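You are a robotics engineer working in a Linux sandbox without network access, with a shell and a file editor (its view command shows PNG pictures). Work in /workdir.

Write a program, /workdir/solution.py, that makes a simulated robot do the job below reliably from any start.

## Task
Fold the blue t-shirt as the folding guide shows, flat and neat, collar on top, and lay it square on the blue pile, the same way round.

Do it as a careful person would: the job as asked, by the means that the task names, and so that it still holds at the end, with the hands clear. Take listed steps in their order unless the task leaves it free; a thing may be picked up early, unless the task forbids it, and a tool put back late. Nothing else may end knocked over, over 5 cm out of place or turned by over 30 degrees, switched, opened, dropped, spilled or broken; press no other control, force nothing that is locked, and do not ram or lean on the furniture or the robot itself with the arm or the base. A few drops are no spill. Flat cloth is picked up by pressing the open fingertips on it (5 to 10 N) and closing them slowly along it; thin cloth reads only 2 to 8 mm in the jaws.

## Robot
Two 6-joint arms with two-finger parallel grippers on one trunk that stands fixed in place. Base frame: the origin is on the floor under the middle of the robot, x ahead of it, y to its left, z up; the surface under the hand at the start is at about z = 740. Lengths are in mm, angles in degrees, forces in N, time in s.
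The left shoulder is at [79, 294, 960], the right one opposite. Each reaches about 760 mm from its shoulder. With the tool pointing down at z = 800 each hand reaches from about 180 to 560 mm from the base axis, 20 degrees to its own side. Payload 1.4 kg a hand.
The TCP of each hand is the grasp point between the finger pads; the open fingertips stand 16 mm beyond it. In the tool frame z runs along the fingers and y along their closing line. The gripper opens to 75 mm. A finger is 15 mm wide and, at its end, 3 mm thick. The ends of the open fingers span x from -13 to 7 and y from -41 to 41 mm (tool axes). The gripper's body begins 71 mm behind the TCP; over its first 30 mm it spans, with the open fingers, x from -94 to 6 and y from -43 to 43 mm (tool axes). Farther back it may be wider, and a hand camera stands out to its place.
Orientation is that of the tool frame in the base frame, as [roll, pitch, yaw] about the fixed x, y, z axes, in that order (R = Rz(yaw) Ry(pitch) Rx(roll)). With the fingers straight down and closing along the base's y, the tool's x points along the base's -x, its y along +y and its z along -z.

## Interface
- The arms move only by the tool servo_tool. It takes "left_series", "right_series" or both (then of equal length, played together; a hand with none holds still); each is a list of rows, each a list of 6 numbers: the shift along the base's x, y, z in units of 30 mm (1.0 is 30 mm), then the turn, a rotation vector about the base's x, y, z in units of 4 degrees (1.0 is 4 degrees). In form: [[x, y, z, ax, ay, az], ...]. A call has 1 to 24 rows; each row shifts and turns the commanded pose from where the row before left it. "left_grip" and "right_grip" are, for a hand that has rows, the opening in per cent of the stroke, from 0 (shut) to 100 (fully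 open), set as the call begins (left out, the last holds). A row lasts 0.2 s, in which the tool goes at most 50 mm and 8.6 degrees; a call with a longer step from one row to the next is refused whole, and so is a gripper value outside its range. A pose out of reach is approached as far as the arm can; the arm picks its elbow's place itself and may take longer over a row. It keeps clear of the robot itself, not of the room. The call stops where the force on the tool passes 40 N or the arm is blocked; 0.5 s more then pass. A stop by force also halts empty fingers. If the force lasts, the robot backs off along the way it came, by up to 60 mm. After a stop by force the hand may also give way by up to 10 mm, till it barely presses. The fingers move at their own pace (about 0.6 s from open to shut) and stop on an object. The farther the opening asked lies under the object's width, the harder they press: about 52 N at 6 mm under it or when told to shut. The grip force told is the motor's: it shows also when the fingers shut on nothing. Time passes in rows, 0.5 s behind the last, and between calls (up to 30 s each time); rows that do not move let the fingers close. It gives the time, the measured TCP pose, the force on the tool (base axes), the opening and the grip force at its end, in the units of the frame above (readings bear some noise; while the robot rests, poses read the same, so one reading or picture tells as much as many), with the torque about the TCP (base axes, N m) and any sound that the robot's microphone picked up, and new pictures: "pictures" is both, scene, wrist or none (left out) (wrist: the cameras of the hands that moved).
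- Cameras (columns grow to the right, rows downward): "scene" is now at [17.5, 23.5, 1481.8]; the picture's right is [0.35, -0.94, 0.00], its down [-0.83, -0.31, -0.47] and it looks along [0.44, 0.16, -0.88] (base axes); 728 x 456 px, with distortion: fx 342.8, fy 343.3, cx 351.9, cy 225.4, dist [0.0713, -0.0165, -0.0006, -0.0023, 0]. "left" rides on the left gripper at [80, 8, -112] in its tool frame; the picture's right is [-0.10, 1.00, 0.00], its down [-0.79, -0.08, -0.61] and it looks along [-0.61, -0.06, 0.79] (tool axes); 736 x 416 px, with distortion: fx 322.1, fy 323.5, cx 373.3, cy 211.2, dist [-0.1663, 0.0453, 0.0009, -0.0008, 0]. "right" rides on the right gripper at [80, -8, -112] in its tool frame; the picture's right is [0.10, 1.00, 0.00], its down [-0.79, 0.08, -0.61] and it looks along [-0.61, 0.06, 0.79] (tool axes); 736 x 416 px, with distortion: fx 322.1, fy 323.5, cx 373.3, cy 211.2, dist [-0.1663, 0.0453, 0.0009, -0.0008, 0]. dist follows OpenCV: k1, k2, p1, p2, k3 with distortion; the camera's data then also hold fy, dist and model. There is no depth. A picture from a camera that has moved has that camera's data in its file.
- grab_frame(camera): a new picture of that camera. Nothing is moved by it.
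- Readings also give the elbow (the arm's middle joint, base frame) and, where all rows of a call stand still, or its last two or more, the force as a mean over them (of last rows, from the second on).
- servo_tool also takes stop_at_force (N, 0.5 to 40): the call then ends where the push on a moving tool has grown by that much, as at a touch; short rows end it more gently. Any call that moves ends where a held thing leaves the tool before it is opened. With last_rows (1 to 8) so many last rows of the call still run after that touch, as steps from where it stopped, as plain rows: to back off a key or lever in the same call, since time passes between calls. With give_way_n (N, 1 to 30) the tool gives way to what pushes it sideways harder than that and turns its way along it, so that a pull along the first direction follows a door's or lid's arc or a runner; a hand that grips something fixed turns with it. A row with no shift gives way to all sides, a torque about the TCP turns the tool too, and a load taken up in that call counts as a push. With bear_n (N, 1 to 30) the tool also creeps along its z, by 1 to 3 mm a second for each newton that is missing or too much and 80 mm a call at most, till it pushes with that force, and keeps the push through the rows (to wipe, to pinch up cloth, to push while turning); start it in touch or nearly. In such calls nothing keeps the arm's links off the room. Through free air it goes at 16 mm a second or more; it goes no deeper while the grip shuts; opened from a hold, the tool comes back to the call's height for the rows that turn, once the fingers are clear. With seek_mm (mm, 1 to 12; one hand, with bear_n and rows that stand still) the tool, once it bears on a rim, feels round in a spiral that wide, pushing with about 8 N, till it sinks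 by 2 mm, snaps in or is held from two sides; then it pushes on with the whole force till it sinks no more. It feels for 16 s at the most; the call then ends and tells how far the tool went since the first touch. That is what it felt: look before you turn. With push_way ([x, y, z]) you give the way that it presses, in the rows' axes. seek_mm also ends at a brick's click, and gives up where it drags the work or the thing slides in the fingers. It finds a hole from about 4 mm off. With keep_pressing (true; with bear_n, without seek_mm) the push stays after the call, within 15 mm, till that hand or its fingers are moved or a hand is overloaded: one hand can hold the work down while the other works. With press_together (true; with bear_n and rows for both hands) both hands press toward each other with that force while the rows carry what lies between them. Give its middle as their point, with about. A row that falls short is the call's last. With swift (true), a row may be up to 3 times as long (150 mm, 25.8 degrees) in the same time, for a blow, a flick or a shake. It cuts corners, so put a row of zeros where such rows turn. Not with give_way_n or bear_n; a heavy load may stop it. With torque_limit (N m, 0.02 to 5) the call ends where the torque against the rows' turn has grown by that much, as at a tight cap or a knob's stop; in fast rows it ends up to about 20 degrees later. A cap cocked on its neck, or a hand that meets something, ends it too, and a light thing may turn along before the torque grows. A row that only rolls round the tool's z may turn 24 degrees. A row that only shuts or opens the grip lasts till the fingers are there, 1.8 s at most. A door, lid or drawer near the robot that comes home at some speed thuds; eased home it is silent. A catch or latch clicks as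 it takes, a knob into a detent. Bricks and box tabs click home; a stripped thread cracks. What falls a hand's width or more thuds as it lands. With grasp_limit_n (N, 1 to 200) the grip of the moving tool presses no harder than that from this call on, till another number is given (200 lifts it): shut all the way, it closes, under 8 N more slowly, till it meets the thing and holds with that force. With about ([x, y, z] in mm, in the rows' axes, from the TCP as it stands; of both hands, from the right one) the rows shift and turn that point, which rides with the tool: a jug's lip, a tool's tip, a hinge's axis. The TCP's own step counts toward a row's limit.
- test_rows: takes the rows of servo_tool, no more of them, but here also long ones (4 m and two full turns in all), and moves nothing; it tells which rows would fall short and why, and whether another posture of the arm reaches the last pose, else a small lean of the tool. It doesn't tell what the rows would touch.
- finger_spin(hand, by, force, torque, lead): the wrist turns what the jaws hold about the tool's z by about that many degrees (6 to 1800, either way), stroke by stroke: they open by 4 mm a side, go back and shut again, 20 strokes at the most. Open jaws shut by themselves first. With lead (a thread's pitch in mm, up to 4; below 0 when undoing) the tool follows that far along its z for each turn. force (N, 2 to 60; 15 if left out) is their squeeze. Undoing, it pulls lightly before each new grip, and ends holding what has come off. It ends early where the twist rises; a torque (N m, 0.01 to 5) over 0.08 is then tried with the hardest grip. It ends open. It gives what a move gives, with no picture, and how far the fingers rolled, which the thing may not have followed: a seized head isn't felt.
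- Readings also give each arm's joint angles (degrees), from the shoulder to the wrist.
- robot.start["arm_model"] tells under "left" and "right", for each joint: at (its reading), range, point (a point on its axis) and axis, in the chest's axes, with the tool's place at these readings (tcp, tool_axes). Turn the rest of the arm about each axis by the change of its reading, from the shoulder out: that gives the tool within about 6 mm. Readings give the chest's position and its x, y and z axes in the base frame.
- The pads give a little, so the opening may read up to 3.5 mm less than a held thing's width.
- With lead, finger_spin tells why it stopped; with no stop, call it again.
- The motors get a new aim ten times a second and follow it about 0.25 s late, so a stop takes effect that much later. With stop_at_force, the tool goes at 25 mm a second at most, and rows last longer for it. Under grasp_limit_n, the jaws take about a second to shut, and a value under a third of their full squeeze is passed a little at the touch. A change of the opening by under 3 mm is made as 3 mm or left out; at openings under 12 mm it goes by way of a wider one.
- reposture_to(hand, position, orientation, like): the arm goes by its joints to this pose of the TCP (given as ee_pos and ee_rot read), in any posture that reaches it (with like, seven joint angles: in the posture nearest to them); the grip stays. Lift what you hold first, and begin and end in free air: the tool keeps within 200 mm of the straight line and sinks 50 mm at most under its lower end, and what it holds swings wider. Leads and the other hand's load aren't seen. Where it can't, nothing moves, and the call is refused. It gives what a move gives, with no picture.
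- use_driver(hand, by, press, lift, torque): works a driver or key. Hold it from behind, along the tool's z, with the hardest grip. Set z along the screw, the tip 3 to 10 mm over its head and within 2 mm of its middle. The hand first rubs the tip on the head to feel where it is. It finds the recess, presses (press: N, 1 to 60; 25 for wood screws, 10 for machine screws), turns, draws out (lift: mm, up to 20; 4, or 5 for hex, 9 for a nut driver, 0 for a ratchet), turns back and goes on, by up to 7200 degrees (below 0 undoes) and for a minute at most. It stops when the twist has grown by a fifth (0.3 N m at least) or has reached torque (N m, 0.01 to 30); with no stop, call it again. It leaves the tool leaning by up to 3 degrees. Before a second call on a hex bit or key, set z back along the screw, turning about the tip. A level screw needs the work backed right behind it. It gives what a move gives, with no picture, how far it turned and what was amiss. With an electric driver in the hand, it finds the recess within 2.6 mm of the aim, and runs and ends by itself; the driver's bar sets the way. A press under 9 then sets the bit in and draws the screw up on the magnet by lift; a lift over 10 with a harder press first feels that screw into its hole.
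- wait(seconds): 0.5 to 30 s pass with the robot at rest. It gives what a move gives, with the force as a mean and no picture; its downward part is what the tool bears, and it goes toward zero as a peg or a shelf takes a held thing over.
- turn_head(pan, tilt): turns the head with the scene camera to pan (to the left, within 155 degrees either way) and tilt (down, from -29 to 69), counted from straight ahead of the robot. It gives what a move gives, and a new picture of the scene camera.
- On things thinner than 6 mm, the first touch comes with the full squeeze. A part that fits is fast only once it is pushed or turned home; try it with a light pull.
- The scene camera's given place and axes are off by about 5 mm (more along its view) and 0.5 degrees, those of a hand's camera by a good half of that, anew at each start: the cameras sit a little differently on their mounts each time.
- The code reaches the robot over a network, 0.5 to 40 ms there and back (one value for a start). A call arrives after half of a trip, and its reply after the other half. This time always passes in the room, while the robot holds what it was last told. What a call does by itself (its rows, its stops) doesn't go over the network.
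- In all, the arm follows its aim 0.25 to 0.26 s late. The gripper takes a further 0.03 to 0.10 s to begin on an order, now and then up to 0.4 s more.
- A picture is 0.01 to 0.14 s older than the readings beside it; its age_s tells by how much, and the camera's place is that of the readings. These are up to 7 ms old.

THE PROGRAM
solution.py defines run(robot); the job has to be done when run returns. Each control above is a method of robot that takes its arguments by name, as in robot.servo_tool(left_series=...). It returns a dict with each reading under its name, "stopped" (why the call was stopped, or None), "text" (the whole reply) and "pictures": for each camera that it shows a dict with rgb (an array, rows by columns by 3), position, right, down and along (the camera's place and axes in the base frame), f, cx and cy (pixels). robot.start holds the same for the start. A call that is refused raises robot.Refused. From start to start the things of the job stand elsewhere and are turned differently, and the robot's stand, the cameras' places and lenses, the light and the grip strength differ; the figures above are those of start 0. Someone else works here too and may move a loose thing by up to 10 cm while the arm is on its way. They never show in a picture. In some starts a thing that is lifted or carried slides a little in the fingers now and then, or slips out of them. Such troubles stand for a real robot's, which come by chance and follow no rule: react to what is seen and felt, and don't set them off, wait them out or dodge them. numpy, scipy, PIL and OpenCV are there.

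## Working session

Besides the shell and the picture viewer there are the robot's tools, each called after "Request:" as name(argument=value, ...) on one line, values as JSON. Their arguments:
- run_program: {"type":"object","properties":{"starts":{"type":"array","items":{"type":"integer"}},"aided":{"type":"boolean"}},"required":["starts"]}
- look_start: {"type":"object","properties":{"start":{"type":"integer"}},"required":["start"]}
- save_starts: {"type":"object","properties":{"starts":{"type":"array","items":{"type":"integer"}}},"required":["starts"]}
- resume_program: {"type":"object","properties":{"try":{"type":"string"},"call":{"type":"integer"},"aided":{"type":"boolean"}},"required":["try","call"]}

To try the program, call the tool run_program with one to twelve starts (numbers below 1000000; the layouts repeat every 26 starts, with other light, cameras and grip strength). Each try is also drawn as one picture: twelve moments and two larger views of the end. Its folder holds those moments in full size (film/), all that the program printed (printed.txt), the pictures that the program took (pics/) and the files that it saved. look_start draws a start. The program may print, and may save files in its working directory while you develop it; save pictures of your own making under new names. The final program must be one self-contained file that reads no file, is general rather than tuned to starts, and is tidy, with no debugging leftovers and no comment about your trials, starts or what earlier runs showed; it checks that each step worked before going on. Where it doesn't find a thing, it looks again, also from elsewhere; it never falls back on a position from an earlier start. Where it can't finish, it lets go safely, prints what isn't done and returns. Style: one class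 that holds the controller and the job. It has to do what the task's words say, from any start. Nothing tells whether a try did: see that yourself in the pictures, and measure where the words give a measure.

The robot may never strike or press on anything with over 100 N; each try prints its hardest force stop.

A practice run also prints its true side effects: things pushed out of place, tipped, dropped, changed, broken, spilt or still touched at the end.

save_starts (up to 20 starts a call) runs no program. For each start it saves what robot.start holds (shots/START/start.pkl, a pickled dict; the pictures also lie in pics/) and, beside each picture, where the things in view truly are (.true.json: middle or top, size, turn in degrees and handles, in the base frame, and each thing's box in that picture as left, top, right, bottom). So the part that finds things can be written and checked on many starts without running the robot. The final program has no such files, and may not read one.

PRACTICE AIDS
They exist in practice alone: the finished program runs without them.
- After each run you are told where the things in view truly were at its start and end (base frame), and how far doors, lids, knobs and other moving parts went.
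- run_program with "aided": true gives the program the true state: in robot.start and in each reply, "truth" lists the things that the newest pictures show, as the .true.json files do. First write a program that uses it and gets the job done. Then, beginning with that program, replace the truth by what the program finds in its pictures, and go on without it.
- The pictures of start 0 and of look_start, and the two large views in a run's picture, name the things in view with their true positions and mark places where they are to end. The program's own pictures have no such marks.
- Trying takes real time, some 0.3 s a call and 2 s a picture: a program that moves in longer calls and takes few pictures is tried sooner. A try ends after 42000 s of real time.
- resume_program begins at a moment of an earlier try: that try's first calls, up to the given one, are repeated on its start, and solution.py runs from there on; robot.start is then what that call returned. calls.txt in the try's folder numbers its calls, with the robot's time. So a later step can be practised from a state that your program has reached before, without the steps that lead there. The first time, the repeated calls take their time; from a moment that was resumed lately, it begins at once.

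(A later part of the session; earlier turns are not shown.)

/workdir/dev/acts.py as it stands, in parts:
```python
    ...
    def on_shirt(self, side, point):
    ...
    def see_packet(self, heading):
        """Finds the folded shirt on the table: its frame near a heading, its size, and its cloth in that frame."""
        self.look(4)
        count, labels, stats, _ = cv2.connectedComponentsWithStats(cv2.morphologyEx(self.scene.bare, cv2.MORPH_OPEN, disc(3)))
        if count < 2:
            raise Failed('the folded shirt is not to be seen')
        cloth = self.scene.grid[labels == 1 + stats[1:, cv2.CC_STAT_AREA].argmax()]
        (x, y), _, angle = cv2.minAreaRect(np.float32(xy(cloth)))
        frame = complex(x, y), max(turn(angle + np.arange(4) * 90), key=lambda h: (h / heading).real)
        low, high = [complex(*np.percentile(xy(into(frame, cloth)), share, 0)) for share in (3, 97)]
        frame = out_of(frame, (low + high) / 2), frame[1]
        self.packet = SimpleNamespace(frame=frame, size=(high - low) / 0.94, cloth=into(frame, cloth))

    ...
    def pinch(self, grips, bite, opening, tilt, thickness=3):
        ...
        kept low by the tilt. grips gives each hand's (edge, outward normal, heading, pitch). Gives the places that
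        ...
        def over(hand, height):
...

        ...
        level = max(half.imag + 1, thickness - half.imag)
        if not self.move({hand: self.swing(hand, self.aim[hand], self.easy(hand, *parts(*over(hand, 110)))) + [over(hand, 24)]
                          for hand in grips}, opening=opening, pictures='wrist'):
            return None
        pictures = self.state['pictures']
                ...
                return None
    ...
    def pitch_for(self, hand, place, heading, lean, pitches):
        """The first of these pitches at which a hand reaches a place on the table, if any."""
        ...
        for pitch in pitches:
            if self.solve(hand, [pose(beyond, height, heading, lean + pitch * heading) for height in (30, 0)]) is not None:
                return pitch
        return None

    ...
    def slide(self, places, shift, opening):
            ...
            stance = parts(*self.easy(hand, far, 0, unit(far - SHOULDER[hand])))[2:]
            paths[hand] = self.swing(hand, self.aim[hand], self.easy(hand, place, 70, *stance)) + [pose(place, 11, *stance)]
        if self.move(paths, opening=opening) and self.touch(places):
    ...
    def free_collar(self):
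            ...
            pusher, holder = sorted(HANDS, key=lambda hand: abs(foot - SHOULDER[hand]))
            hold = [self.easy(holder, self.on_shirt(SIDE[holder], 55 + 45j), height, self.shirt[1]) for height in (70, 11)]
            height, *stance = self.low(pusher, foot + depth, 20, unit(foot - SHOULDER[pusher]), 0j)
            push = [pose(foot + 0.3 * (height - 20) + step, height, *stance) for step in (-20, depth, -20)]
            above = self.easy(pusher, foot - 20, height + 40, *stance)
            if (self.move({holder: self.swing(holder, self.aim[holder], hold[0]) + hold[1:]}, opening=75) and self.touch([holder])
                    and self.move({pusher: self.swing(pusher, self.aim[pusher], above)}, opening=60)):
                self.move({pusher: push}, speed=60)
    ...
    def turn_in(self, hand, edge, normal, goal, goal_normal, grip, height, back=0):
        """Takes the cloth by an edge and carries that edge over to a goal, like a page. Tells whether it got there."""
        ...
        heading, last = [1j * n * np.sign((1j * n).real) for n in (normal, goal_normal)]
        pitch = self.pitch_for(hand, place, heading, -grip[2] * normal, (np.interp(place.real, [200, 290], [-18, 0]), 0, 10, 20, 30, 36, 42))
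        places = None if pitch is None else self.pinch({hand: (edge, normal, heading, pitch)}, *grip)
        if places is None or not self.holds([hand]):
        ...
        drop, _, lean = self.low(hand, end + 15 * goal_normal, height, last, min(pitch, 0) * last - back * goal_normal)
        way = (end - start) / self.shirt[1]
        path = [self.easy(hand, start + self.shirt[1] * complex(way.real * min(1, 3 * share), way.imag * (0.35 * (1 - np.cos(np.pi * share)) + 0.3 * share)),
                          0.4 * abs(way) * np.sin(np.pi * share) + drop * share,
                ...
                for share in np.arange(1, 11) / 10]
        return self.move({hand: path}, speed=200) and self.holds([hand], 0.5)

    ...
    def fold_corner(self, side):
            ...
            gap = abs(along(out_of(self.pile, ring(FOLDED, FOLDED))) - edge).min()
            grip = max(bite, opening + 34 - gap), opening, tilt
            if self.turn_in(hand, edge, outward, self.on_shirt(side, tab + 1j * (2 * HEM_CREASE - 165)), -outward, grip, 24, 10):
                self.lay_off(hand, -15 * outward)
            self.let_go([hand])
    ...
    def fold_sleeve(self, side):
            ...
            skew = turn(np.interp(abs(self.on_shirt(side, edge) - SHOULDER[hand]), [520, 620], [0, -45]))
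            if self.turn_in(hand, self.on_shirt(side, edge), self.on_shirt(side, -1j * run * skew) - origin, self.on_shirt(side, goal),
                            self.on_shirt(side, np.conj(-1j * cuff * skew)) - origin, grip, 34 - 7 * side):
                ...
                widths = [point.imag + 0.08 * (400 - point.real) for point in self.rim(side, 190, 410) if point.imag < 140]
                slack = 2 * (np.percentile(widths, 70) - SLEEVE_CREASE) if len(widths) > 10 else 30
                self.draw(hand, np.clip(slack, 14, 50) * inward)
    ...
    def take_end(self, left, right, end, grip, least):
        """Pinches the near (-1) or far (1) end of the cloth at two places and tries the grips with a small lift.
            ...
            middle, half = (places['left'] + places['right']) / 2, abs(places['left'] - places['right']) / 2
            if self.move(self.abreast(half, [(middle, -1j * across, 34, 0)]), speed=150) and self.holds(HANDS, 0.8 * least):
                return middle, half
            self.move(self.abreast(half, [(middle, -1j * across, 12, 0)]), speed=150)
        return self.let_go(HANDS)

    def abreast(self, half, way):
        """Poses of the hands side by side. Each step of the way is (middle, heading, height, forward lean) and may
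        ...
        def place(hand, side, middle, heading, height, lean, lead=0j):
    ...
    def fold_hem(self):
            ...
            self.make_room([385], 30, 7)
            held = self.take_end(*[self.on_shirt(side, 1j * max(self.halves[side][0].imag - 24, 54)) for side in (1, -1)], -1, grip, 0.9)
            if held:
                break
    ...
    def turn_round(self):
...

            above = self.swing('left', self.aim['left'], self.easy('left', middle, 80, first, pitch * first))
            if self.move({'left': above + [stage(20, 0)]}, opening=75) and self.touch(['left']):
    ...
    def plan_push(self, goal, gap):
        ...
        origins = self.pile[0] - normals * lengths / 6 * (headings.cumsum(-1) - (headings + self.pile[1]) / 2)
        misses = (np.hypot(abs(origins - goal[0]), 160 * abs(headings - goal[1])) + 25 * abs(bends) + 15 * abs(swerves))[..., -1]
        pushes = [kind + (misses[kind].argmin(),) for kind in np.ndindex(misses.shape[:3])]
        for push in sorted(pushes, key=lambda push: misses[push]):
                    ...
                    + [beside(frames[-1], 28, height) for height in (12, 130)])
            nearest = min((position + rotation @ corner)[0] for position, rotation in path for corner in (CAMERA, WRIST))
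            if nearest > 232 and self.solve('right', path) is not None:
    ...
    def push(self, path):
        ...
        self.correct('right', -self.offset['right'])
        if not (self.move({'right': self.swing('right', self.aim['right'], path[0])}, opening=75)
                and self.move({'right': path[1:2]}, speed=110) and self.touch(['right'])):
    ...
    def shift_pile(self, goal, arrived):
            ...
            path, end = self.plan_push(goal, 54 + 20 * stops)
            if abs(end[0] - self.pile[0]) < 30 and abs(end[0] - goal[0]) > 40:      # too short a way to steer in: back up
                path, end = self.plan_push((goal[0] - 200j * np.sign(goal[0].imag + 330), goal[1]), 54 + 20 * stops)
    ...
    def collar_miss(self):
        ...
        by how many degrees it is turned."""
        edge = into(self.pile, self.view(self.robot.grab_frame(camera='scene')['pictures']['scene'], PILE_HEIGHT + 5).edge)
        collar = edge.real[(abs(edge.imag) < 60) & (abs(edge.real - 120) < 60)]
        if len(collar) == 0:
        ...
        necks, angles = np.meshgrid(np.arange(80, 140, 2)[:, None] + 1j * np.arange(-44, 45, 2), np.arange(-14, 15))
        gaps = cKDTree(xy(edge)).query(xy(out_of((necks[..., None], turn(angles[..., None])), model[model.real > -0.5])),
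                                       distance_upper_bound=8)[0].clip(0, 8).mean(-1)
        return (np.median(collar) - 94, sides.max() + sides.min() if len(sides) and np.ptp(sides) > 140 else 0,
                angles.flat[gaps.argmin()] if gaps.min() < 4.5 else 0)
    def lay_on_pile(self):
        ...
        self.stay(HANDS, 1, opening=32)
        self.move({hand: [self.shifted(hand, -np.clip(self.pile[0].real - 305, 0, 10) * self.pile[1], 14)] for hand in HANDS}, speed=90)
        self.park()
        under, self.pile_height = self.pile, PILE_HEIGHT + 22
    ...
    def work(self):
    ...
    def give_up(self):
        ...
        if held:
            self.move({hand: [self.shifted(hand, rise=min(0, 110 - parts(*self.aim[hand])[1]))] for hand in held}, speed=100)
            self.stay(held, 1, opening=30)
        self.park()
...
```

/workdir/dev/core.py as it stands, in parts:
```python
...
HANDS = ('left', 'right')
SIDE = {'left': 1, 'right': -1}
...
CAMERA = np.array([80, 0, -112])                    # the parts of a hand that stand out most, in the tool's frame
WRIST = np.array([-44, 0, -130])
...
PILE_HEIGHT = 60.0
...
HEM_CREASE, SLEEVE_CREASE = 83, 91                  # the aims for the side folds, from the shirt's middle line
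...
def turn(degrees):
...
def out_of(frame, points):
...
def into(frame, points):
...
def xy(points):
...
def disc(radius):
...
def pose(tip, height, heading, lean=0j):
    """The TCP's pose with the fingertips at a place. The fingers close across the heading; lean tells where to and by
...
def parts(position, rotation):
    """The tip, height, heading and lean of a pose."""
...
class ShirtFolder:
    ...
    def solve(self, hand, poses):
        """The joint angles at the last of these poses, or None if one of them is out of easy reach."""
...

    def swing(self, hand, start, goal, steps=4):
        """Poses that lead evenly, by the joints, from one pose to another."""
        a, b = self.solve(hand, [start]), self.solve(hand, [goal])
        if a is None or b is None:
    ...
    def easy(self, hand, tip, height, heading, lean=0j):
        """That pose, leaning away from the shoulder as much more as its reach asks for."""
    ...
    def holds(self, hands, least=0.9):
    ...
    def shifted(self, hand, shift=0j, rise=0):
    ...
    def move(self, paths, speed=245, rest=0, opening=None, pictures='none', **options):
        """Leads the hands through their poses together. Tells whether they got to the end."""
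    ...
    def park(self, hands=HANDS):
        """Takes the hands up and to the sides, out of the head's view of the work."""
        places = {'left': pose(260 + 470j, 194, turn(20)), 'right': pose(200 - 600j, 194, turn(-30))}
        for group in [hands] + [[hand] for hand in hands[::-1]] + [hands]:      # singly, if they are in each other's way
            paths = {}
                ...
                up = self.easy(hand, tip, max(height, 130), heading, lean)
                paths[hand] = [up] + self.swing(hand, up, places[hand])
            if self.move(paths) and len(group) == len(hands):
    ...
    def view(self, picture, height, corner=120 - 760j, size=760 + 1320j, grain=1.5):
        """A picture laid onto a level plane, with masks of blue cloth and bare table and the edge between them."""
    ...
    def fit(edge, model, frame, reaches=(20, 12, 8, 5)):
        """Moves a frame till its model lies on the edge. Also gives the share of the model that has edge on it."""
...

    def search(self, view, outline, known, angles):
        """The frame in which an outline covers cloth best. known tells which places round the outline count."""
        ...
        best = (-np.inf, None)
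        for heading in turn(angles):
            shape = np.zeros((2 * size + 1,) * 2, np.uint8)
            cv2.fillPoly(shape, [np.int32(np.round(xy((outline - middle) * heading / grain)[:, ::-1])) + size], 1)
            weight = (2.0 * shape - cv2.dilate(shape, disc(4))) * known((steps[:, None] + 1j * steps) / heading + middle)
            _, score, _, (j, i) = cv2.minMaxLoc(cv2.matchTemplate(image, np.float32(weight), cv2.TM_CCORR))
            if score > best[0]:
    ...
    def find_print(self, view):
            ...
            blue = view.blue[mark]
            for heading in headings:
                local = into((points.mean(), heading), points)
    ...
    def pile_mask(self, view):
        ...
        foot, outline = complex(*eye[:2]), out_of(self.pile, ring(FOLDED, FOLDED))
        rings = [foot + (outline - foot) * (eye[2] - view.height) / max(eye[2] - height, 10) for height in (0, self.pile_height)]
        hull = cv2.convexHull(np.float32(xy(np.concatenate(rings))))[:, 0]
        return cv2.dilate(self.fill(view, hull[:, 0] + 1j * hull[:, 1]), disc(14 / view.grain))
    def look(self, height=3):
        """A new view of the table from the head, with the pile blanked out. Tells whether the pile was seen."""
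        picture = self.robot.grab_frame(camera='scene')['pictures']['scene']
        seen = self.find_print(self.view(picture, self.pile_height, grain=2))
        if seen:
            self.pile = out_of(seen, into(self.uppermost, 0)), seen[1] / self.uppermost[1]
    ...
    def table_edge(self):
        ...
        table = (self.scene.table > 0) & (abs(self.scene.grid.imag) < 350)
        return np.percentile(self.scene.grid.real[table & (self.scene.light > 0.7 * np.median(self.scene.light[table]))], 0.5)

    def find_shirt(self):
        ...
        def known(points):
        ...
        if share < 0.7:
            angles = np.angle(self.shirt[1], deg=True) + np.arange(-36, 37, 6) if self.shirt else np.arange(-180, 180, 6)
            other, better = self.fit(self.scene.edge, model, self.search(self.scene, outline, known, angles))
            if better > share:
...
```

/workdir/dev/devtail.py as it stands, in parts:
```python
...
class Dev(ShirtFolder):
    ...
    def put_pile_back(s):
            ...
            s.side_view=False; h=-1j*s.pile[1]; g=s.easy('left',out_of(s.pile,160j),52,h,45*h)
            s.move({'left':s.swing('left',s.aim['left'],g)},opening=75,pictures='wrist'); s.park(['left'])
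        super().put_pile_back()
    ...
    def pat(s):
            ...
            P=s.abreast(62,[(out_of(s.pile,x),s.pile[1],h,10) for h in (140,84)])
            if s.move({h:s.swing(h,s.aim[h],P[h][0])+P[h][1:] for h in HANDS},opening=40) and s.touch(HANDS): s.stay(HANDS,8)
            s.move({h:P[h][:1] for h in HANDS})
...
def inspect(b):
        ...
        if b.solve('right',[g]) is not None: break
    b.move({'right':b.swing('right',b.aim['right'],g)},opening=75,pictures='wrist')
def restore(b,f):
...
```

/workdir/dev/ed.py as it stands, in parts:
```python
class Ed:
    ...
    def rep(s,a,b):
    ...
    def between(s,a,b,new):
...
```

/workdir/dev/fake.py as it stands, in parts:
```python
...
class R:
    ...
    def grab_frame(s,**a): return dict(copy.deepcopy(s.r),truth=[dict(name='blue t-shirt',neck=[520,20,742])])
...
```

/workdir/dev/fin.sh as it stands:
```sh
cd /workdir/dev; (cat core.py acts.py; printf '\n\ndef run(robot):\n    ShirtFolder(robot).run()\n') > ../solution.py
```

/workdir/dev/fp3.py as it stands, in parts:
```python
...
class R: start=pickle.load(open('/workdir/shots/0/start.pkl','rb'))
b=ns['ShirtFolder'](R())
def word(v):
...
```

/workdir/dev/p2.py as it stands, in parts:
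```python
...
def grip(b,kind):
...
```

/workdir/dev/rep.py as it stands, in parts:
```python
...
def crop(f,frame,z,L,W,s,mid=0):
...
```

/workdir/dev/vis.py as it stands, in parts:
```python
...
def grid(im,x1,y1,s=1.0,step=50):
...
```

```bash
cd /workdir/dev && python3 - <<'E'
from ed import Ed
with Ed('core.py') as e:
    e.rep('''        """Takes the hands up and to the sides, out of the head's view of the work."""''','''        """Takes the hands up and aside, out of the head's view of the work; singly, if they are in each other's way."""''')
    e.rep('''+ [hands]:      # singly, if they are in each other's way''','''+ [hands]:''')
    e.rep('''            weight = (2.0 * shape - cv2.dilate(shape, disc(4))) * known((steps[:, None] + 1j * steps) / heading + middle)
''','''            places = (steps[:, None] + 1j * steps) / heading + middle
            weight = (2.0 * shape - cv2.dilate(shape, disc(4))) * known(places)
''')
    e.rep('''max(eye[2] - height, 10) for height in (0, self.pile_height)]''','''max(eye[2] - height, 10)
                 for height in (0, self.pile_height)]''')
    e.rep('''        return np.percentile(self.scene.grid.real[table & (self.scene.light > 0.7 * np.median(self.scene.light[table]))], 0.5)
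''','''        bright = self.scene.light > 0.7 * np.median(self.scene.light[table])
        return np.percentile(self.scene.grid.real[table & bright], 0.5)
''')
    e.rep('''            angles = np.angle(self.shirt[1], deg=True) + np.arange(-36, 37, 6) if self.shirt else np.arange(-180, 180, 6)
            other, better = self.fit(self.scene.edge, model, self.search(self.scene, outline, known, angles))''','''            headings = self.shirt[1] * turn(np.arange(-36, 37, 6)) if self.shirt else turn(np.arange(-180, 180, 6))
            other, better = self.fit(self.scene.edge, model, self.search(self.scene, outline, known, headings))''')
    e.rep('def search(self, view, outline, known, angles)','def search(self, view, outline, known, headings)')
    e.rep('for heading in turn(angles):','for heading in headings:')
with Ed('acts.py') as e:
    e.rep('''        count, labels, stats, _ = cv2.connectedComponentsWithStats(cv2.morphologyEx(self.scene.bare, cv2.MORPH_OPEN, disc(3)))
''','''        mask = cv2.morphologyEx(self.scene.bare, cv2.MORPH_OPEN, disc(3))
        count, labels, stats, _ = cv2.connectedComponentsWithStats(mask)
''')
    e.rep('''        if not self.move({hand: self.swing(hand, self.aim[hand], self.easy(hand, *parts(*over(hand, 110)))) + [over(hand, 24)]
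                          for hand in grips}, opening=opening, pictures='wrist'):
''','''        paths = {hand: self.swing(hand, self.easy(hand, *parts(*over(hand, 110)))) + [over(hand, 24)] for hand in grips}
        if not self.move(paths, opening=opening, pictures='wrist'):
''')
    e.rep('''            if self.solve(hand, [pose(beyond, height, heading, lean + pitch * heading) for height in (30, 0)]) is not None:
''','''            descent = [pose(beyond, height, heading, lean + pitch * heading) for height in (30, 0)]
            if self.solve(hand, descent) is not None:
''')
    e.rep('self.swing(hand, self.aim[hand], self.easy(hand, place, 70, *stance))','self.swing(hand, self.easy(hand, place, 70, *stance))')
    e.rep('''            hold = [self.easy(holder, self.on_shirt(SIDE[holder], 55 + 45j), height, self.shirt[1]) for height in (70, 11)]
''','''            hem = self.on_shirt(SIDE[holder], 55 + 45j)
            hover, hold = [self.easy(holder, hem, height, self.shirt[1]) for height in (70, 11)]
''')
    e.rep('''self.swing(holder, self.aim[holder], hold[0]) + hold[1:]}''','''self.swing(holder, hover) + [hold]}''')
    e.rep('self.swing(pusher, self.aim[pusher], above)','self.swing(pusher, above)')
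    e.rep('''        pitch = self.pitch_for(hand, place, heading, -grip[2] * normal, (np.interp(place.real, [200, 290], [-18, 0]), 0, 10, 20, 30, 36, 42))
''','''        pitches = np.interp(place.real, [200, 290], [-18, 0]), 0, 10, 20, 30, 36, 42
        pitch = self.pitch_for(hand, place, heading, -grip[2] * normal, pitches)
''')
    e.between('''        way = (end - start) / self.shirt[1]
''','''        return self.move({hand: path}, speed=200)''','''        way, path = (end - start) / self.shirt[1], []
        for share in np.arange(1, 11) / 10:
            gone = complex(way.real * min(1, 3 * share), way.imag * (0.35 * (1 - np.cos(np.pi * share)) + 0.3 * share))
            arch = 0.4 * abs(way) * np.sin(np.pi * share) + drop * share
            path.append(self.easy(hand, start + self.shirt[1] * gone, arch, heading * (last / heading) ** share,
                                  pitch * heading * (1 - share) + lean * share))
''')
    e.rep('''            grip = max(bite, opening + 34 - gap), opening, tilt
            if self.turn_in(hand, edge, outward, self.on_shirt(side, tab + 1j * (2 * HEM_CREASE - 165)), -outward, grip, 24, 10):''','''            grip = max(bite, opening + 34 - gap), opening, tilt
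            goal = self.on_shirt(side, tab + 1j * (2 * HEM_CREASE - 165))
            if self.turn_in(hand, edge, outward, goal, -outward, grip, 24, 10):''')
    e.between('''            if self.turn_in(hand, self.on_shirt(side, edge), self.on_shirt(side, -1j * run * skew)''','''                slack = 2 * (np.perc''','''            normal, last = [self.on_shirt(side, n) - origin for n in (-1j * run * skew, np.conj(-1j * cuff * skew))]
            edge, goal = self.on_shirt(side, edge), self.on_shirt(side, goal)
            if self.turn_in(hand, edge, normal, goal, last, grip, 34 - 7 * side):
                self.look()
                rim = self.rim(side, 190, 410)
                widths = (rim.imag + 0.08 * (400 - rim.real))[rim.imag < 140]
''')
    e.rep('''            if self.move(self.abreast(half, [(middle, -1j * across, 34, 0)]), speed=150) and self.holds(HANDS, 0.8 * least):
                return middle, half
            self.move(self.abreast(half, [(middle, -1j * across, 12, 0)]), speed=150)
''','''            up, down = [self.abreast(half, [(middle, -1j * across, height, 0)]) for height in (34, 12)]
            if self.move(up, speed=150) and self.holds(HANDS, 0.8 * least):
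                return middle, half
            self.move(down, speed=150)
''')
    e.rep('''            held = self.take_end(*[self.on_shirt(side, 1j * max(self.halves[side][0].imag - 24, 54)) for side in (1, -1)], -1, grip, 0.9)
''','''            places = [self.on_shirt(side, 1j * max(self.halves[side][0].imag - 24, 54)) for side in (1, -1)]
            held = self.take_end(*places, -1, grip, 0.9)
''')
    e.rep("self.swing('left', self.aim['left'], ","self.swing('left', ")
    e.rep("self.swing('right', self.aim['right'], ","self.swing('right', ")
    e.rep('''        misses = (np.hypot(abs(origins - goal[0]), 160 * abs(headings - goal[1])) + 25 * abs(bends) + 15 * abs(swerves))[..., -1]
''','''        misses = np.hypot(abs(origins - goal[0]), 160 * abs(headings - goal[1]))
        misses = (misses + 25 * abs(bends) + 15 * abs(swerves))[..., -1]
''')
    e.rep('''nearest = min((position + rotation @ corner)[0] for position, rotation in path for corner in (CAMERA, WRIST))''','''nearest = min((position + rotation @ part)[0] for position, rotation in path for part in (CAMERA, WRIST))''')
    e.rep('''> 40:      # too short a way to steer in: back up''','''> 40:      # no room to steer: back up''')
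    e.rep('''        edge = into(self.pile, self.view(self.robot.grab_frame(camera='scene')['pictures']['scene'], PILE_HEIGHT + 5).edge)
''','''        picture = self.robot.grab_frame(camera='scene')['pictures']['scene']
        edge = into(self.pile, self.view(picture, PILE_HEIGHT + 5).edge)
''')
    e.rep('''        gaps = cKDTree(xy(edge)).query(xy(out_of((necks[..., None], turn(angles[..., None])), model[model.real > -0.5])),
                                       distance_upper_bound=8)[0].clip(0, 8).mean(-1)
''','''        guesses = out_of((necks[..., None], turn(angles[..., None])), model[model.real > -0.5])
        gaps = cKDTree(xy(edge)).query(xy(guesses), distance_upper_bound=8)[0].clip(0, 8).mean(-1)
''')
    e.rep('''        self.move({hand: [self.shifted(hand, -np.clip(self.pile[0].real - 305, 0, 10) * self.pile[1], 14)] for hand in HANDS}, speed=90)
''','''        back = -np.clip(self.pile[0].real - 305, 0, 10) * self.pile[1]
        self.move({hand: [self.shifted(hand, back, 14)] for hand in HANDS}, speed=90)
''')
    e.rep('''            self.move({hand: [self.shifted(hand, rise=min(0, 110 - parts(*self.aim[hand])[1]))] for hand in held}, speed=100)
''','''            down = {hand: [self.shifted(hand, rise=min(0, 110 - parts(*self.aim[hand])[1]))] for hand in held}
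            self.move(down, speed=100)
''')
with Ed('core.py') as e:
    e.rep('''    def swing(self, hand, start, goal, steps=4):
        """Poses that lead evenly, by the joints, from one pose to another."""
        a, b = self.solve(hand, [start]), self.solve(hand, [goal])''','''    def swing(self, hand, goal, start=None, steps=4):
        """Poses that lead evenly, by the joints, to a goal, from a start or else from where the hand is."""
        a, b = self.solve(hand, [start or self.aim[hand]]), self.solve(hand, [goal])''')
    e.rep('self.swing(hand, up, places[hand])','self.swing(hand, places[hand], up)')
E
sed -i "s/\.swing('left',s.aim\['left'\],/.swing('left',/; s/\.swing(h,s.aim\[h\],/.swing(h,/; s/\.swing('right',b.aim\['right'\],/.swing('right',/" devtail.py
grep -n "swing(" core.py acts.py devtail.py | cut -c1-150; sh fin.sh; awk 'length>120{print FILENAME":"FNR": "$0}' core.py acts.py; sed -i "s/^b=ns\['ShirtFolder'\](R())$/b=ns['ShirtFolder'](R()); b.pile_height=82/" fp3.py; python3 fp3.py ../runs/072_start83[58]; python3 -m pyflakes ../solution.py; cat fake.py t1.py | head -70
```

```text
core.py:143:    def swing(self, hand, goal, start=None, steps=4):
core.py:212:                paths[hand] = [up] + self.swing(hand, places[hand], up)
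acts.py:62:        paths = {hand: self.swing(hand, self.easy(hand, *parts(*over(hand, 110)))) + [over(hand, 24)] for hand in grips}
acts.py:110:            paths[hand] = self.swing(hand, self.easy(hand, place, 70, *stance)) + [pose(place, 11, *stance)]
acts.py:141:            if (self.move({holder: self.swing(holder, hover) + [hold]}, opening=75) and self.touch([holder])
acts.py:142:                    and self.move({pusher: self.swing(pusher, above)}, opening=60)):
acts.py:350:            above = self.swing('left', self.easy('left', middle, 80, first, pitch * first))
acts.py:397:        if not (self.move({'right': self.swing('right', path[0])}, opening=75)
devtail.py:42:            s.move({'left':s.swing('left',g)},opening=75,pictures='wrist'); s.park(['left'])
devtail.py:49:            if s.move({h:s.swing(h,P[h][0])+P[h][1:] for h in HANDS},opening=40) and s.touch(HANDS): s.stay(HANDS,8)
devtail.py:74:    b.move({'right':b.swing('right',g)},opening=75,pictures='wrist')
835 | bar    3   -4  -3 word    3   -5  -3 (1636, 26, 66) | bar    3   -4  -3 word    3   -5  -3 (1636, 26, 66)
838 | bar   20  -15  -5 word   18  -15  -6 (1440, 24, 67)
"""dry run of solution.py with still pictures, to catch slips of the pen"""
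import sys,os,pickle,copy,numpy as np,glob
sys.path.insert(0,'/workdir/dev'); from vis import load
from scipy.spatial.transform import Rotation as Rot
st=int(sys.argv[1]); os.makedirs(f'/tmp/f_start{st}',exist_ok=True); os.chdir(f'/tmp/f_start{st}')
ns={}; exec(compile(open('/workdir/solution.py').read(),'solution.py','exec'),ns)
import kin
class R:
    class Refused(Exception): pass
    def __init__(s):
        s.start=pickle.load(open(f'/workdir/shots/{st%26}/start.pkl','rb')); s.r=copy.deepcopy(s.start); s.k=kin.K
        if len(sys.argv)>2: s.r['pictures']['scene']=load(sys.argv[2])
    def servo_tool(s,**a):
        for h in ('left','right'):
            rows=a.get(h+'_series')
            if rows is None: continue
            assert 1<=len(rows)<=24
            p=np.array(s.r[h+'_ee_pos']); M=Rot.from_euler('xyz',s.r[h+'_ee_rot'],degrees=True); q=np.array(s.r[h+'_joint angles'])[kin.IDX]
            for i,w in enumerate(np.array(rows,float)):
                assert np.linalg.norm(w[:3])*30<=50.01 and np.linalg.norm(w[3:])*4<=8.601,w
                p=p+30*w[:3]; M=Rot.from_rotvec(4*w[3:],degrees=True)*M; q,e=s.k[h].ik(p,M.as_matrix(),q,0)
                if e>3: print('unreachable',h,p.round(),q.round(),round(e))
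            s.r[h+'_ee_pos']=list(p.round(1)); s.r[h+'_ee_rot']=list(M.as_euler('xyz',degrees=True)); s.r[h+'_joint angles']=list(np.insert(q,2,0))
            s.r[h+'_ft_force']=[0,0,8.0 if p[2]<762 else 0.0]
            if h+'_grip' in a: s.r[h+'_gripper_width']=max(2.5,a[h+'_grip']*.75)
        s.r['time_s']+=.5+.2*len(rows if rows is not None else a['left_series']); return copy.deepcopy(s.r)
    def turn_head(s,**a): return copy.deepcopy(s.r)
    def grab_frame(s,**a): return dict(copy.deepcopy(s.r),truth=[dict(name='blue t-shirt',neck=[520,20,742])])
    def wait(s,**a): return copy.deepcopy(s.r)
    def test_rows(s,**a): return {'text':'ok','stopped':None}
r=R(); ns['run'](r); print('time',r.r['time_s'])
def run(robot):
    b=Dev(robot); b.packet=SimpleNamespace(frame=(332+125j,-1))
    P=[(490,-494,-3),(475,-196,-20),(487,-179,12),(470,-193,-5),(500,-220,-25),(329,-523,-29),(465,-432,-35),(520,-420,-30),(280,-500,-20),(280,-300,25)]
    for i,(x,y,a) in enumerate(P):
        b.pile=home=(complex(x,y),turn(a)); b.pile_height=60; x=np.clip(x-50,320,400); goal=(x-200j,turn((x-400)/15)); out=[b.fr(home)]
        for s in np.linspace(22,38,4):
            if b.pile_in_reach(s): out.append('OK'); break
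            e=b.plan_push(goal,54)[1]; b.pile=b.plan_push((goal[0]-200j,goal[1]),54)[1] if abs(e[0]-b.pile[0])<30 and abs(e[0]-goal[0])>40 else e; out.append(b.fr(b.pile))
        b.pile_height=82
        for s in np.linspace(22,38,4):
            if b.pile_near(home,s): out.append('OK'); break
            b.pile=b.plan_push(home,54)[1]; out.append(b.fr(b.pile))
        print(i,' > '.join(out).replace('deg',''))
    for m in (418-57j,440-70j,470-70j,508+68j,530+150j,430+170j,400+0j):
        b.packet=SimpleNamespace(frame=(m,1)); b.scene=b.view(robot.grab_frame()['pictures']['scene'],3)
        def sp(h): b.packet=SimpleNamespace(frame=(332+125j,turn(172)))
        b.see_packet=sp; print(m); b.turn_round()
python3.13: No module named pyflakes
```

Request:
run_program(starts=[858,859,860,861,862,863,864,865,866,867,868,869])

```text
start 858: the program ran to its end; ended at 207 s after 137 calls; force stops 0; side effects: none; picture: runs/073_start858/film.png
truly, at the start (base frame, mm): blue t-shirt middle [562.0, 113.0, 742.0], its own corners (two of the hem, then the upper outer ends) [[316.0, -32.0, 742.0], [347.0, 300.0, 742.0], [700.0, 354.0, 743.0], [653.0, -149.0, 743.0]], the middle of its top edge [764.0, 95.0, 742.0], 100% lying open; folded blue t-shirt middle [414.0, -334.0, 792.0], turned -110.0 degrees; folded blue t-shirt middle [413.0, -345.0, 771.0], turned -109.0 degrees; folded blue t-shirt middle [420.0, -339.0, 750.0], turned -112.0 degrees
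truly, at the end (base frame, mm): blue t-shirt middle [410.0, -336.0, 816.0], its own corners (two of the hem, then the upper outer ends) [[513.0, -333.0, 806.0], [454.0, -405.0, 812.0], [461.0, -317.0, 819.0], [410.0, -376.0, 819.0]], the middle of its top edge [519.0, -389.0, 794.0], 29% lying open; folded blue t-shirt middle [410.0, -338.0, 792.0], turned -112.0 degrees; folded blue t-shirt middle [410.0, -347.0, 771.0], turned -111.0 degrees; folded blue t-shirt middle [415.0, -347.0, 750.0], turned -110.0 degrees

start 859: the program ran to its end; ended at 181 s after 126 calls; force stops 0; side effects: none; picture: runs/073_start859/film.png
truly, at the start (base frame, mm): blue t-shirt middle [520.0, 117.0, 742.0], its own corners (two of the hem, then the upper outer ends) [[339.0, -103.0, 742.0], [253.0, 218.0, 742.0], [565.0, 391.0, 743.0], [696.0, -97.0, 743.0]], the middle of its top edge [715.0, 170.0, 742.0], 100% lying open; folded blue t-shirt middle [438.0, -241.0, 792.0], turned -85.0 degrees; folded blue t-shirt middle [444.0, -244.0, 771.0], turned -84.0 degrees; folded blue t-shirt middle [450.0, -240.0, 750.0], turned -87.0 degrees
truly, at the end (base frame, mm): blue t-shirt middle [425.0, -247.0, 815.0], its own corners (two of the hem, then the upper outer ends) [[521.0, -199.0, 807.0], [488.0, -269.0, 812.0], [474.0, -216.0, 821.0], [446.0, -254.0, 814.0]], the middle of its top edge [547.0, -261.0, 804.0], 30% lying open
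The job is not finished: the shirt did not come to lie square on the pile

start 860: the program ran to its end; ended at 269 s after 176 calls; force stops 0; side effects: none; picture: runs/073_start860/film.png
truly, at the start (base frame, mm): blue t-shirt middle [412.0, -55.0, 742.0], its own corners (two of the hem, then the upper outer ends) [[192.0, -237.0, 742.0], [169.0, 95.0, 742.0], [509.0, 204.0, 743.0], [543.0, -299.0, 743.0]], the middle of its top edge [614.0, -42.0, 742.0], 100% lying open; folded blue t-shirt middle [481.0, -470.0, 792.0], turned -91.0 degrees; folded blue t-shirt middle [484.0, -478.0, 771.0], turned -90.0 degrees; folded blue t-shirt middle [490.0, -474.0, 750.0], turned -93.0 degrees
truly, at the end (base frame, mm): blue t-shirt middle [448.0, -474.0, 814.0], its own corners (two of the hem, then the upper outer ends) [[536.0, -439.0, 807.0], [530.0, -504.0, 810.0], [502.0, -430.0, 820.0], [481.0, -531.0, 820.0]], the middle of its top edge [570.0, -479.0, 804.0], 29% lying open; folded blue t-shirt middle [472.0, -470.0, 792.0], turned -89.0 degrees; folded blue t-shirt middle [479.0, -473.0, 771.0], turned -88.0 degrees; folded blue t-shirt middle [489.0, -474.0, 750.0], turned -89.0 degrees

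start 861: the program ran to its end; ended at 194 s after 130 calls; force stops 0; side effects: none; picture: runs/073_start861/film.png
truly, at the start (base frame, mm): blue t-shirt middle [442.0, 167.0, 742.0], its own corners (two of the hem, then the upper outer ends) [[234.0, -28.0, 742.0], [191.0, 302.0, 742.0], [523.0, 432.0, 743.0], [589.0, -68.0, 743.0]], the middle of its top edge [643.0, 194.0, 742.0], 100% lying open; folded blue t-shirt middle [318.0, -203.0, 792.0], turned -85.0 degrees; folded blue t-shirt middle [324.0, -205.0, 771.0], turned -84.0 degrees; folded blue t-shirt middle [329.0, -201.0, 750.0], turned -86.0 degrees
truly, at the end (base frame, mm): blue t-shirt middle [291.0, -214.0, 818.0], its own corners (two of the hem, then the upper outer ends) [[381.0, -192.0, 807.0], [353.0, -258.0, 806.0], [306.0, -176.0, 819.0], [318.0, -237.0, 825.0]], the middle of its top edge [413.0, -215.0, 804.0], 28% lying open; folded blue t-shirt middle [318.0, -203.0, 792.0], turned -85.0 degrees; folded blue t-shirt middle [324.0, -205.0, 771.0], turned -84.0 degrees
The job is not finished: the shirt did not come to lie square on the pile

start 862: the program ran to its end; ended at 210 s after 145 calls; force stops 0; side effects: none; picture: runs/073_start862/film.png
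truly, at the start (base frame, mm): blue t-shirt middle [510.0, 69.0, 742.0], its own corners (two of the hem, then the upper outer ends) [[289.0, -112.0, 742.0], [268.0, 220.0, 742.0], [608.0, 328.0, 743.0], [639.0, -176.0, 743.0]], the middle of its top edge [712.0, 81.0, 742.0], 100% lying open; folded blue t-shirt middle [449.0, -331.0, 792.0], turned -65.0 degrees; folded blue t-shirt middle [455.0, -340.0, 771.0], turned -64.0 degrees; folded blue t-shirt middle [458.0, -331.0, 750.0], turned -67.0 degrees
truly, at the end (base frame, mm): blue t-shirt middle [451.0, -330.0, 814.0], its own corners (two of the hem, then the upper outer ends) [[519.0, -268.0, 808.0], [557.0, -369.0, 806.0], [499.0, -282.0, 816.0], [505.0, -345.0, 807.0]], the middle of its top edge [567.0, -302.0, 798.0], 30% lying open; folded blue t-shirt middle [449.0, -330.0, 792.0], turned -66.0 degrees; folded blue t-shirt middle [454.0, -337.0, 771.0], turned -65.0 degrees; folded blue t-shirt middle [457.0, -331.0, 750.0], turned -65.0 degrees

start 863: the program ran to its end; ended at 246 s after 167 calls; force stops 0; side effects: none; picture: runs/073_start863/film.png
truly, at the start (base frame, mm): blue t-shirt middle [442.0, -58.0, 742.0], its own corners (two of the hem, then the upper outer ends) [[219.0, -236.0, 742.0], [202.0, 96.0, 742.0], [543.0, 199.0, 743.0], [567.0, -301.0, 756.0]], the middle of its top edge [644.0, -48.0, 742.0], 100% lying open; folded blue t-shirt middle [490.0, -410.0, 792.0], turned -68.0 degrees; folded blue t-shirt middle [496.0, -417.0, 771.0], turned -67.0 degrees; folded blue t-shirt middle [499.0, -407.0, 750.0], turned -70.0 degrees
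truly, at the end (base frame, mm): blue t-shirt middle [477.0, -391.0, 816.0], its own corners (two of the hem, then the upper outer ends) [[553.0, -341.0, 810.0], [552.0, -407.0, 818.0], [511.0, -337.0, 819.0], [506.0, -443.0, 817.0]], the middle of its top edge [592.0, -347.0, 801.0], 28% lying open; folded blue t-shirt middle [481.0, -382.0, 792.0], turned -74.0 degrees; folded blue t-shirt middle [496.0, -384.0, 771.0], turned -70.0 degrees; folded blue t-shirt middle [497.0, -381.0, 750.0], turned -71.0 degrees

start 864: the program ran to its end; ended at 324 s after 198 calls; force stops 0; side effects: none; picture: runs/073_start864/film.png
truly, at the start (base frame, mm): blue t-shirt middle [492.0, -24.0, 742.0], its own corners (two of the hem, then the upper outer ends) [[278.0, -213.0, 742.0], [245.0, 119.0, 742.0], [582.0, 238.0, 743.0], [631.0, -264.0, 743.0]], the middle of its top edge [694.0, -4.0, 742.0], 100% lying open; folded blue t-shirt middle [490.0, -494.0, 792.0], turned -93.0 degrees; folded blue t-shirt middle [493.0, -503.0, 771.0], turned -92.0 degrees
truly, at the end (base frame, mm): blue t-shirt middle [438.0, -482.0, 818.0], its own corners (two of the hem, then the upper outer ends) [[535.0, -464.0, 807.0], [491.0, -546.0, 812.0], [490.0, -462.0, 826.0], [480.0, -540.0, 819.0]], the middle of its top edge [557.0, -499.0, 804.0], 29% lying open; folded blue t-shirt middle [458.0, -491.0, 792.0], turned -106.0 degrees; folded blue t-shirt middle [460.0, -498.0, 771.0], turned -105.0 degrees; folded blue t-shirt middle [473.0, -501.0, 750.0], turned -103.0 degrees

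start 865: the program ran to its end; ended at 212 s after 139 calls; force stops 0; side effects: none; picture: runs/073_start865/film.png
truly, at the start (base frame, mm): blue t-shirt middle [429.0, 80.0, 742.0], its own corners (two of the hem, then the upper outer ends) [[204.0, -97.0, 742.0], [190.0, 236.0, 742.0], [532.0, 337.0, 743.0], [554.0, -167.0, 743.0]], the middle of its top edge [631.0, 89.0, 742.0], 100% lying open; folded blue t-shirt middle [377.0, -356.0, 792.0], turned -104.0 degrees; folded blue t-shirt middle [378.0, -366.0, 771.0], turned -103.0 degrees; folded blue t-shirt middle [384.0, -359.0, 750.0], turned -105.0 degrees
truly, at the end (base frame, mm): blue t-shirt middle [376.0, -360.0, 817.0], its own corners (two of the hem, then the upper outer ends) [[478.0, -347.0, 808.0], [424.0, -405.0, 807.0], [431.0, -335.0, 821.0], [415.0, -412.0, 814.0]], the middle of its top edge [498.0, -385.0, 798.0], 29% lying open; folded blue t-shirt middle [380.0, -361.0, 792.0], turned -104.0 degrees; folded blue t-shirt middle [382.0, -370.0, 771.0], turned -103.0 degrees; folded blue t-shirt middle [388.0, -369.0, 750.0], turned -103.0 degrees

start 866: the program ran to its end; ended at 231 s after 153 calls; force stops 0; side effects: none; picture: runs/073_start866/film.png
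truly, at the start (base frame, mm): blue t-shirt middle [425.0, 12.0, 742.0], its own corners (two of the hem, then the upper outer ends) [[172.0, -121.0, 742.0], [219.0, 209.0, 742.0], [573.0, 245.0, 743.0], [503.0, -254.0, 743.0]], the middle of its top edge [625.0, -17.0, 742.0], 100% lying open; folded blue t-shirt middle [400.0, -483.0, 792.0], turned -119.0 degrees; folded blue t-shirt middle [398.0, -487.0, 771.0], turned -118.0 degrees; folded blue t-shirt middle [405.0, -483.0, 750.0], turned -120.0 degrees
truly, at the end (base frame, mm): blue t-shirt middle [361.0, -473.0, 816.0], its own corners (two of the hem, then the upper outer ends) [[441.0, -496.0, 820.0], [408.0, -536.0, 807.0], [443.0, -481.0, 824.0], [379.0, -524.0, 820.0]], the middle of its top edge [470.0, -524.0, 804.0], 29% lying open; folded blue t-shirt middle [386.0, -482.0, 792.0], turned -124.0 degrees; folded blue t-shirt middle [385.0, -485.0, 771.0], turned -123.0 degrees; folded blue t-shirt middle [389.0, -486.0, 750.0], turned -122.0 degrees

start 867: the program ran to its end; ended at 286 s after 181 calls; force stops 0; side effects: none; picture: runs/073_start867/film.png
truly, at the start (base frame, mm): blue t-shirt middle [496.0, -63.0, 742.0], its own corners (two of the hem, then the upper outer ends) [[271.0, -238.0, 742.0], [258.0, 94.0, 742.0], [600.0, 194.0, 743.0], [620.0, -311.0, 743.0]], the middle of its top edge [698.0, -55.0, 742.0], 100% lying open; folded blue t-shirt middle [330.0, -359.0, 792.0], turned -99.0 degrees; folded blue t-shirt middle [332.0, -368.0, 771.0], turned -98.0 degrees; folded blue t-shirt middle [338.0, -365.0, 750.0], turned -100.0 degrees
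truly, at the end (base frame, mm): blue t-shirt middle [331.0, -356.0, 816.0], its own corners (two of the hem, then the upper outer ends) [[433.0, -317.0, 806.0], [399.0, -435.0, 807.0], [367.0, -307.0, 816.0], [355.0, -420.0, 817.0]], the middle of its top edge [448.0, -389.0, 804.0], 28% lying open; folded blue t-shirt middle [338.0, -357.0, 792.0], turned -97.0 degrees; folded blue t-shirt middle [343.0, -364.0, 771.0], turned -95.0 degrees; folded blue t-shirt middle [350.0, -362.0, 750.0], turned -94.0 degrees

start 868: the program ran to its end; ended at 229 s after 152 calls; force stops 0; side effects: none; picture: runs/073_start868/film.png
truly, at the start (base frame, mm): blue t-shirt middle [424.0, 65.0, 742.0], its own corners (two of the hem, then the upper outer ends) [[218.0, -132.0, 742.0], [172.0, 198.0, 742.0], [503.0, 331.0, 743.0], [571.0, -169.0, 743.0]], the middle of its top edge [625.0, 93.0, 742.0], 100% lying open; folded blue t-shirt middle [292.0, -367.0, 792.0], turned -91.0 degrees; folded blue t-shirt middle [296.0, -374.0, 771.0], turned -89.0 degrees; folded blue t-shirt middle [301.0, -370.0, 750.0], turned -92.0 degrees; folding guide middle [743.0, -16.0, 873.0], turned -87.0 degrees
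truly, at the end (base frame, mm): blue t-shirt middle [277.0, -356.0, 817.0], its own corners (two of the hem, then the upper outer ends) [[370.0, -332.0, 807.0], [344.0, -390.0, 807.0], [331.0, -330.0, 830.0], [304.0, -415.0, 821.0]], the middle of its top edge [398.0, -362.0, 804.0], 28% lying open; folded blue t-shirt middle [297.0, -348.0, 792.0], turned -92.0 degrees; folded blue t-shirt middle [301.0, -355.0, 771.0], turned -91.0 degrees; folded blue t-shirt middle [306.0, -356.0, 750.0], turned -91.0 degrees

start 869: the program ran to its end; ended at 189 s after 131 calls; force stops 0; side effects: none; picture: runs/073_start869/film.png
truly, at the start (base frame, mm): blue t-shirt middle [480.0, 39.0, 742.0], its own corners (two of the hem, then the upper outer ends) [[244.0, -123.0, 742.0], [251.0, 210.0, 742.0], [600.0, 289.0, 743.0], [589.0, -216.0, 743.0]], the middle of its top edge [682.0, 35.0, 742.0], 100% lying open; folded blue t-shirt middle [410.0, -320.0, 792.0], turned -84.0 degrees; folded blue t-shirt middle [416.0, -321.0, 771.0], turned -83.0 degrees; folded blue t-shirt middle [421.0, -315.0, 750.0], turned -85.0 degrees
truly, at the end (base frame, mm): blue t-shirt middle [393.0, -332.0, 817.0], its own corners (two of the hem, then the upper outer ends) [[479.0, -293.0, 818.0], [471.0, -368.0, 818.0], [424.0, -278.0, 819.0], [435.0, -380.0, 814.0]], the middle of its top edge [511.0, -333.0, 804.0], 27% lying open; folded blue t-shirt middle [410.0, -333.0, 792.0], turned -87.0 degrees; folded blue t-shirt middle [416.0, -336.0, 771.0], turned -86.0 degrees; folded blue t-shirt middle [422.0, -332.0, 750.0], turned -85.0 degrees
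```

```bash
cd /workdir/dev && ls ../runs/073_start859 ../runs/073_start859/film && ls ../runs/073_start859/pics | tail -8 && cat ../runs/073_start859/printed.txt && head -c 1500 ../runs/073_start859/calls.txt | tail -5; cat vis.py | head -40
```

```text
../runs/073_start859:
calls.txt
film
film.png
pics
printed.txt
solution.py

../runs/073_start859/film:
00_0s.png
01_11s.png
02_29s.png
03_44s.png
04_56s.png
05_75s.png
06_90s.png
07_108s.png
08_125s.png
09_137s.png
10_166s.png
11_181s.png
123_right.json
123_right.png
137_scene.json
137_scene.png
140_scene.json
140_scene.png
146_scene.json
146_scene.png
The job is not finished: the shirt did not come to lie square on the pile
69 84.2 s servo_tool
70 89.5 s servo_tool
71 90.4 s servo_tool
72 90.4 s grab_frame
73 9import numpy as np, cv2, json
from PIL import Image
def load(path):
    c=json.load(open(path.replace('.png','.json'))); c={k:(np.array(v) if isinstance(v,list) else v) for k,v in c.items()}
    c['rgb']=np.array(Image.open(path).convert('RGB')); return c
def project(c,P):
    d=np.asarray(P,float)-c['position']; z=d@c['along']; x=d@c['right']/z; y=d@c['down']/z
    k1,k2,p1,p2,k3=c['dist']; r2=x*x+y*y; g=1+k1*r2+k2*r2**2+k3*r2**3
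    xd=x*g+2*p1*x*y+p2*(r2+2*x*x); yd=y*g+p1*(r2+2*y*y)+2*p2*x*y
    uv=np.stack([c['f']*xd+c['cx'],c['fy']*yd+c['cy']],-1); uv[(z<=0)|(r2>3.0)]=-1e4
    return uv
def top(c,z=742,x0=100,x1=850,y0=-700,y1=500,s=1.0):
    X,Y=np.meshgrid(np.arange(x1,x0,-s),np.arange(y1,y0,-s),indexing='ij')
    uv=project(c,np.stack([X,Y,np.full(X.shape,z)],-1)).astype(np.float32)
    return cv2.remap(c['rgb'],uv[...,0],uv[...,1],cv2.INTER_CUBIC)
def grid(im,x1,y1,s=1.0,step=50):
    im=im.copy(); h,w=im.shape[:2]; ov=im.copy()
    for x in range(-1000,1500,step):
        r=int(round((x1-x)/s))
        if 0<=r<h:
            cv2.line(ov,(0,r),(w,r),(255,255,255),1)
            if x%100==0: cv2.putText(im,str(x),(2,r-2),0,0.4,(255,255,0),1); cv2.putText(ov,str(x),(2,r-2),0,0.4,(255,255,0),1)
    for y in range(-1000,1500,step):
        q=int(round((y1-y)/s))
        if 0<=q<w:
            cv2.line(ov,(q,0),(q,h),(255,255,255),1)
            if y%100==0: cv2.putText(im,str(y),(q+2,12),0,0.4,(255,255,0),1); cv2.putText(ov,str(y),(q+2,12),0,0.4,(255,255,0),1)
    return cv2.addWeighted(im,0.8,ov,0.2,0)
```

View /workdir/runs/073_start859/film.png

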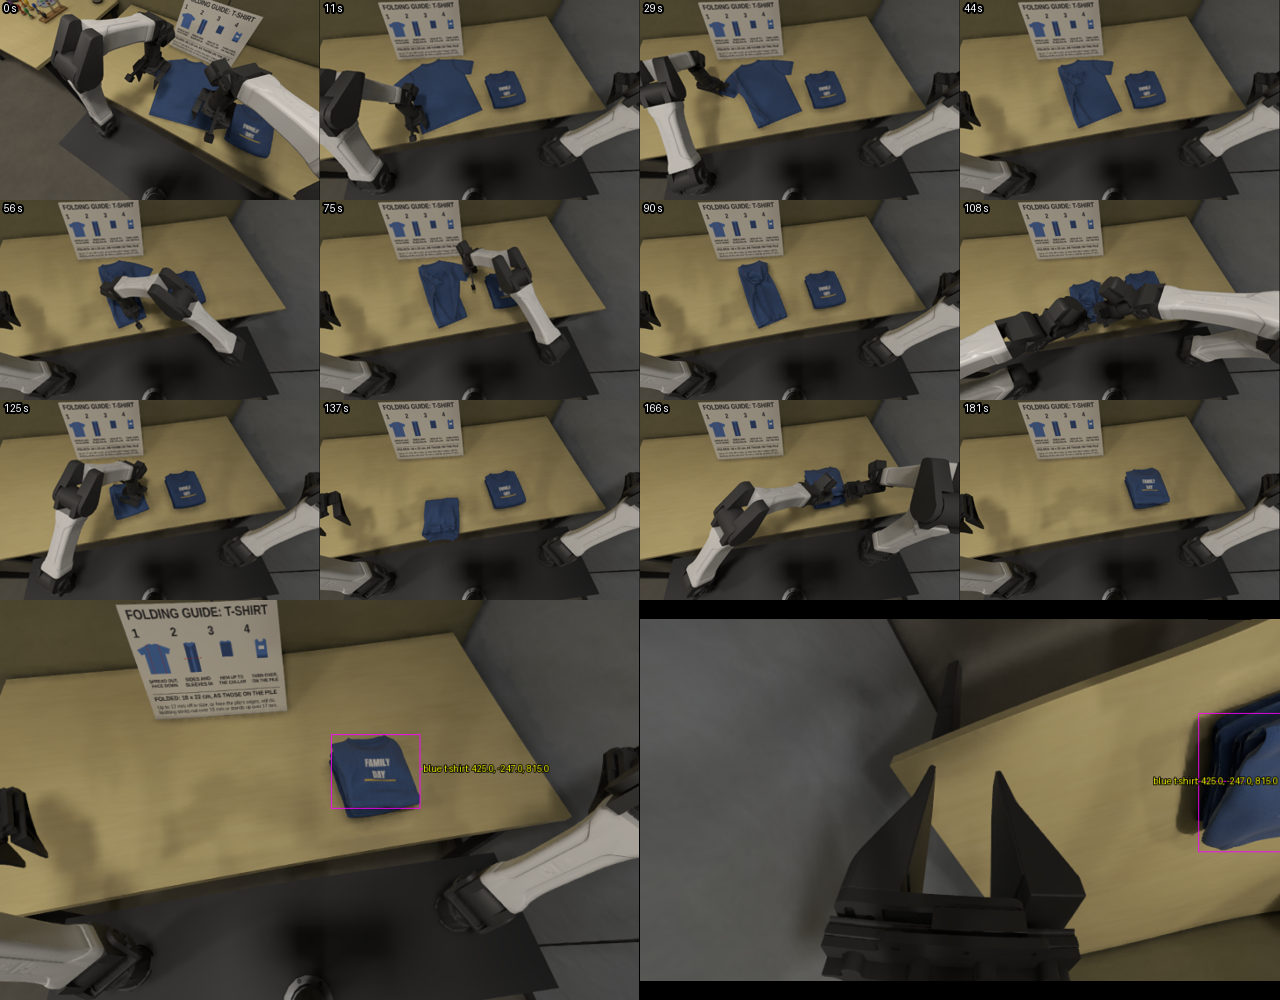

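```bash
cd /workdir && ls; ls dev | tr '\n' ' '; python3 - <<'E'
from PIL import Image
im=Image.open('/workdir/runs/073_start859/film/11_181s.png'); print(im.size)
w,h=im.size
im.crop((int(w*0.17),0,int(w*0.47),int(h*0.32))).resize((1300,870),Image.LANCZOS).save('/tmp/g.png')
E
```

```text
dev
pics
runs
shots
solution.py
start0
acts.py acts_old.py acts_v2.py acts_v3.py acts_v4.py acts_v5.py acts_v6.py acts_v7.py all.sh bot2.py core.py core_v3.py core_v4.py core_v5.py core_v6.py core_v7.py crop.py ct.py devtail.py dry.py dry2.py e1.py e10.py e11.py e12.py e13.py e14.py e15.py e16.py e17.py e18.py e19.py e2.py e20.py e21.py e22.py e23.py e24.py e25.py e26.py e27.py e28.py e29.py e3.py e4.py e5.py e6.py e7.py e8.py e9.py ed.py fake.py fin.py fin.sh fp.py fp2.py fp3.py g2.py gd.py hem.py hm.py kin.py lay.py lay.sh lib.py mk.sh mont.py neck.py off.py off2.py p1.py p2.py p3.py p4.py p5.py pinches.py pk.py pks.py pu.py rep.py score.py see.py seq.py sheet.py side.py slv.py stack.py strips.py t1.py t2.py tops.py topv.py vis.py zoom.py (640, 400)
```

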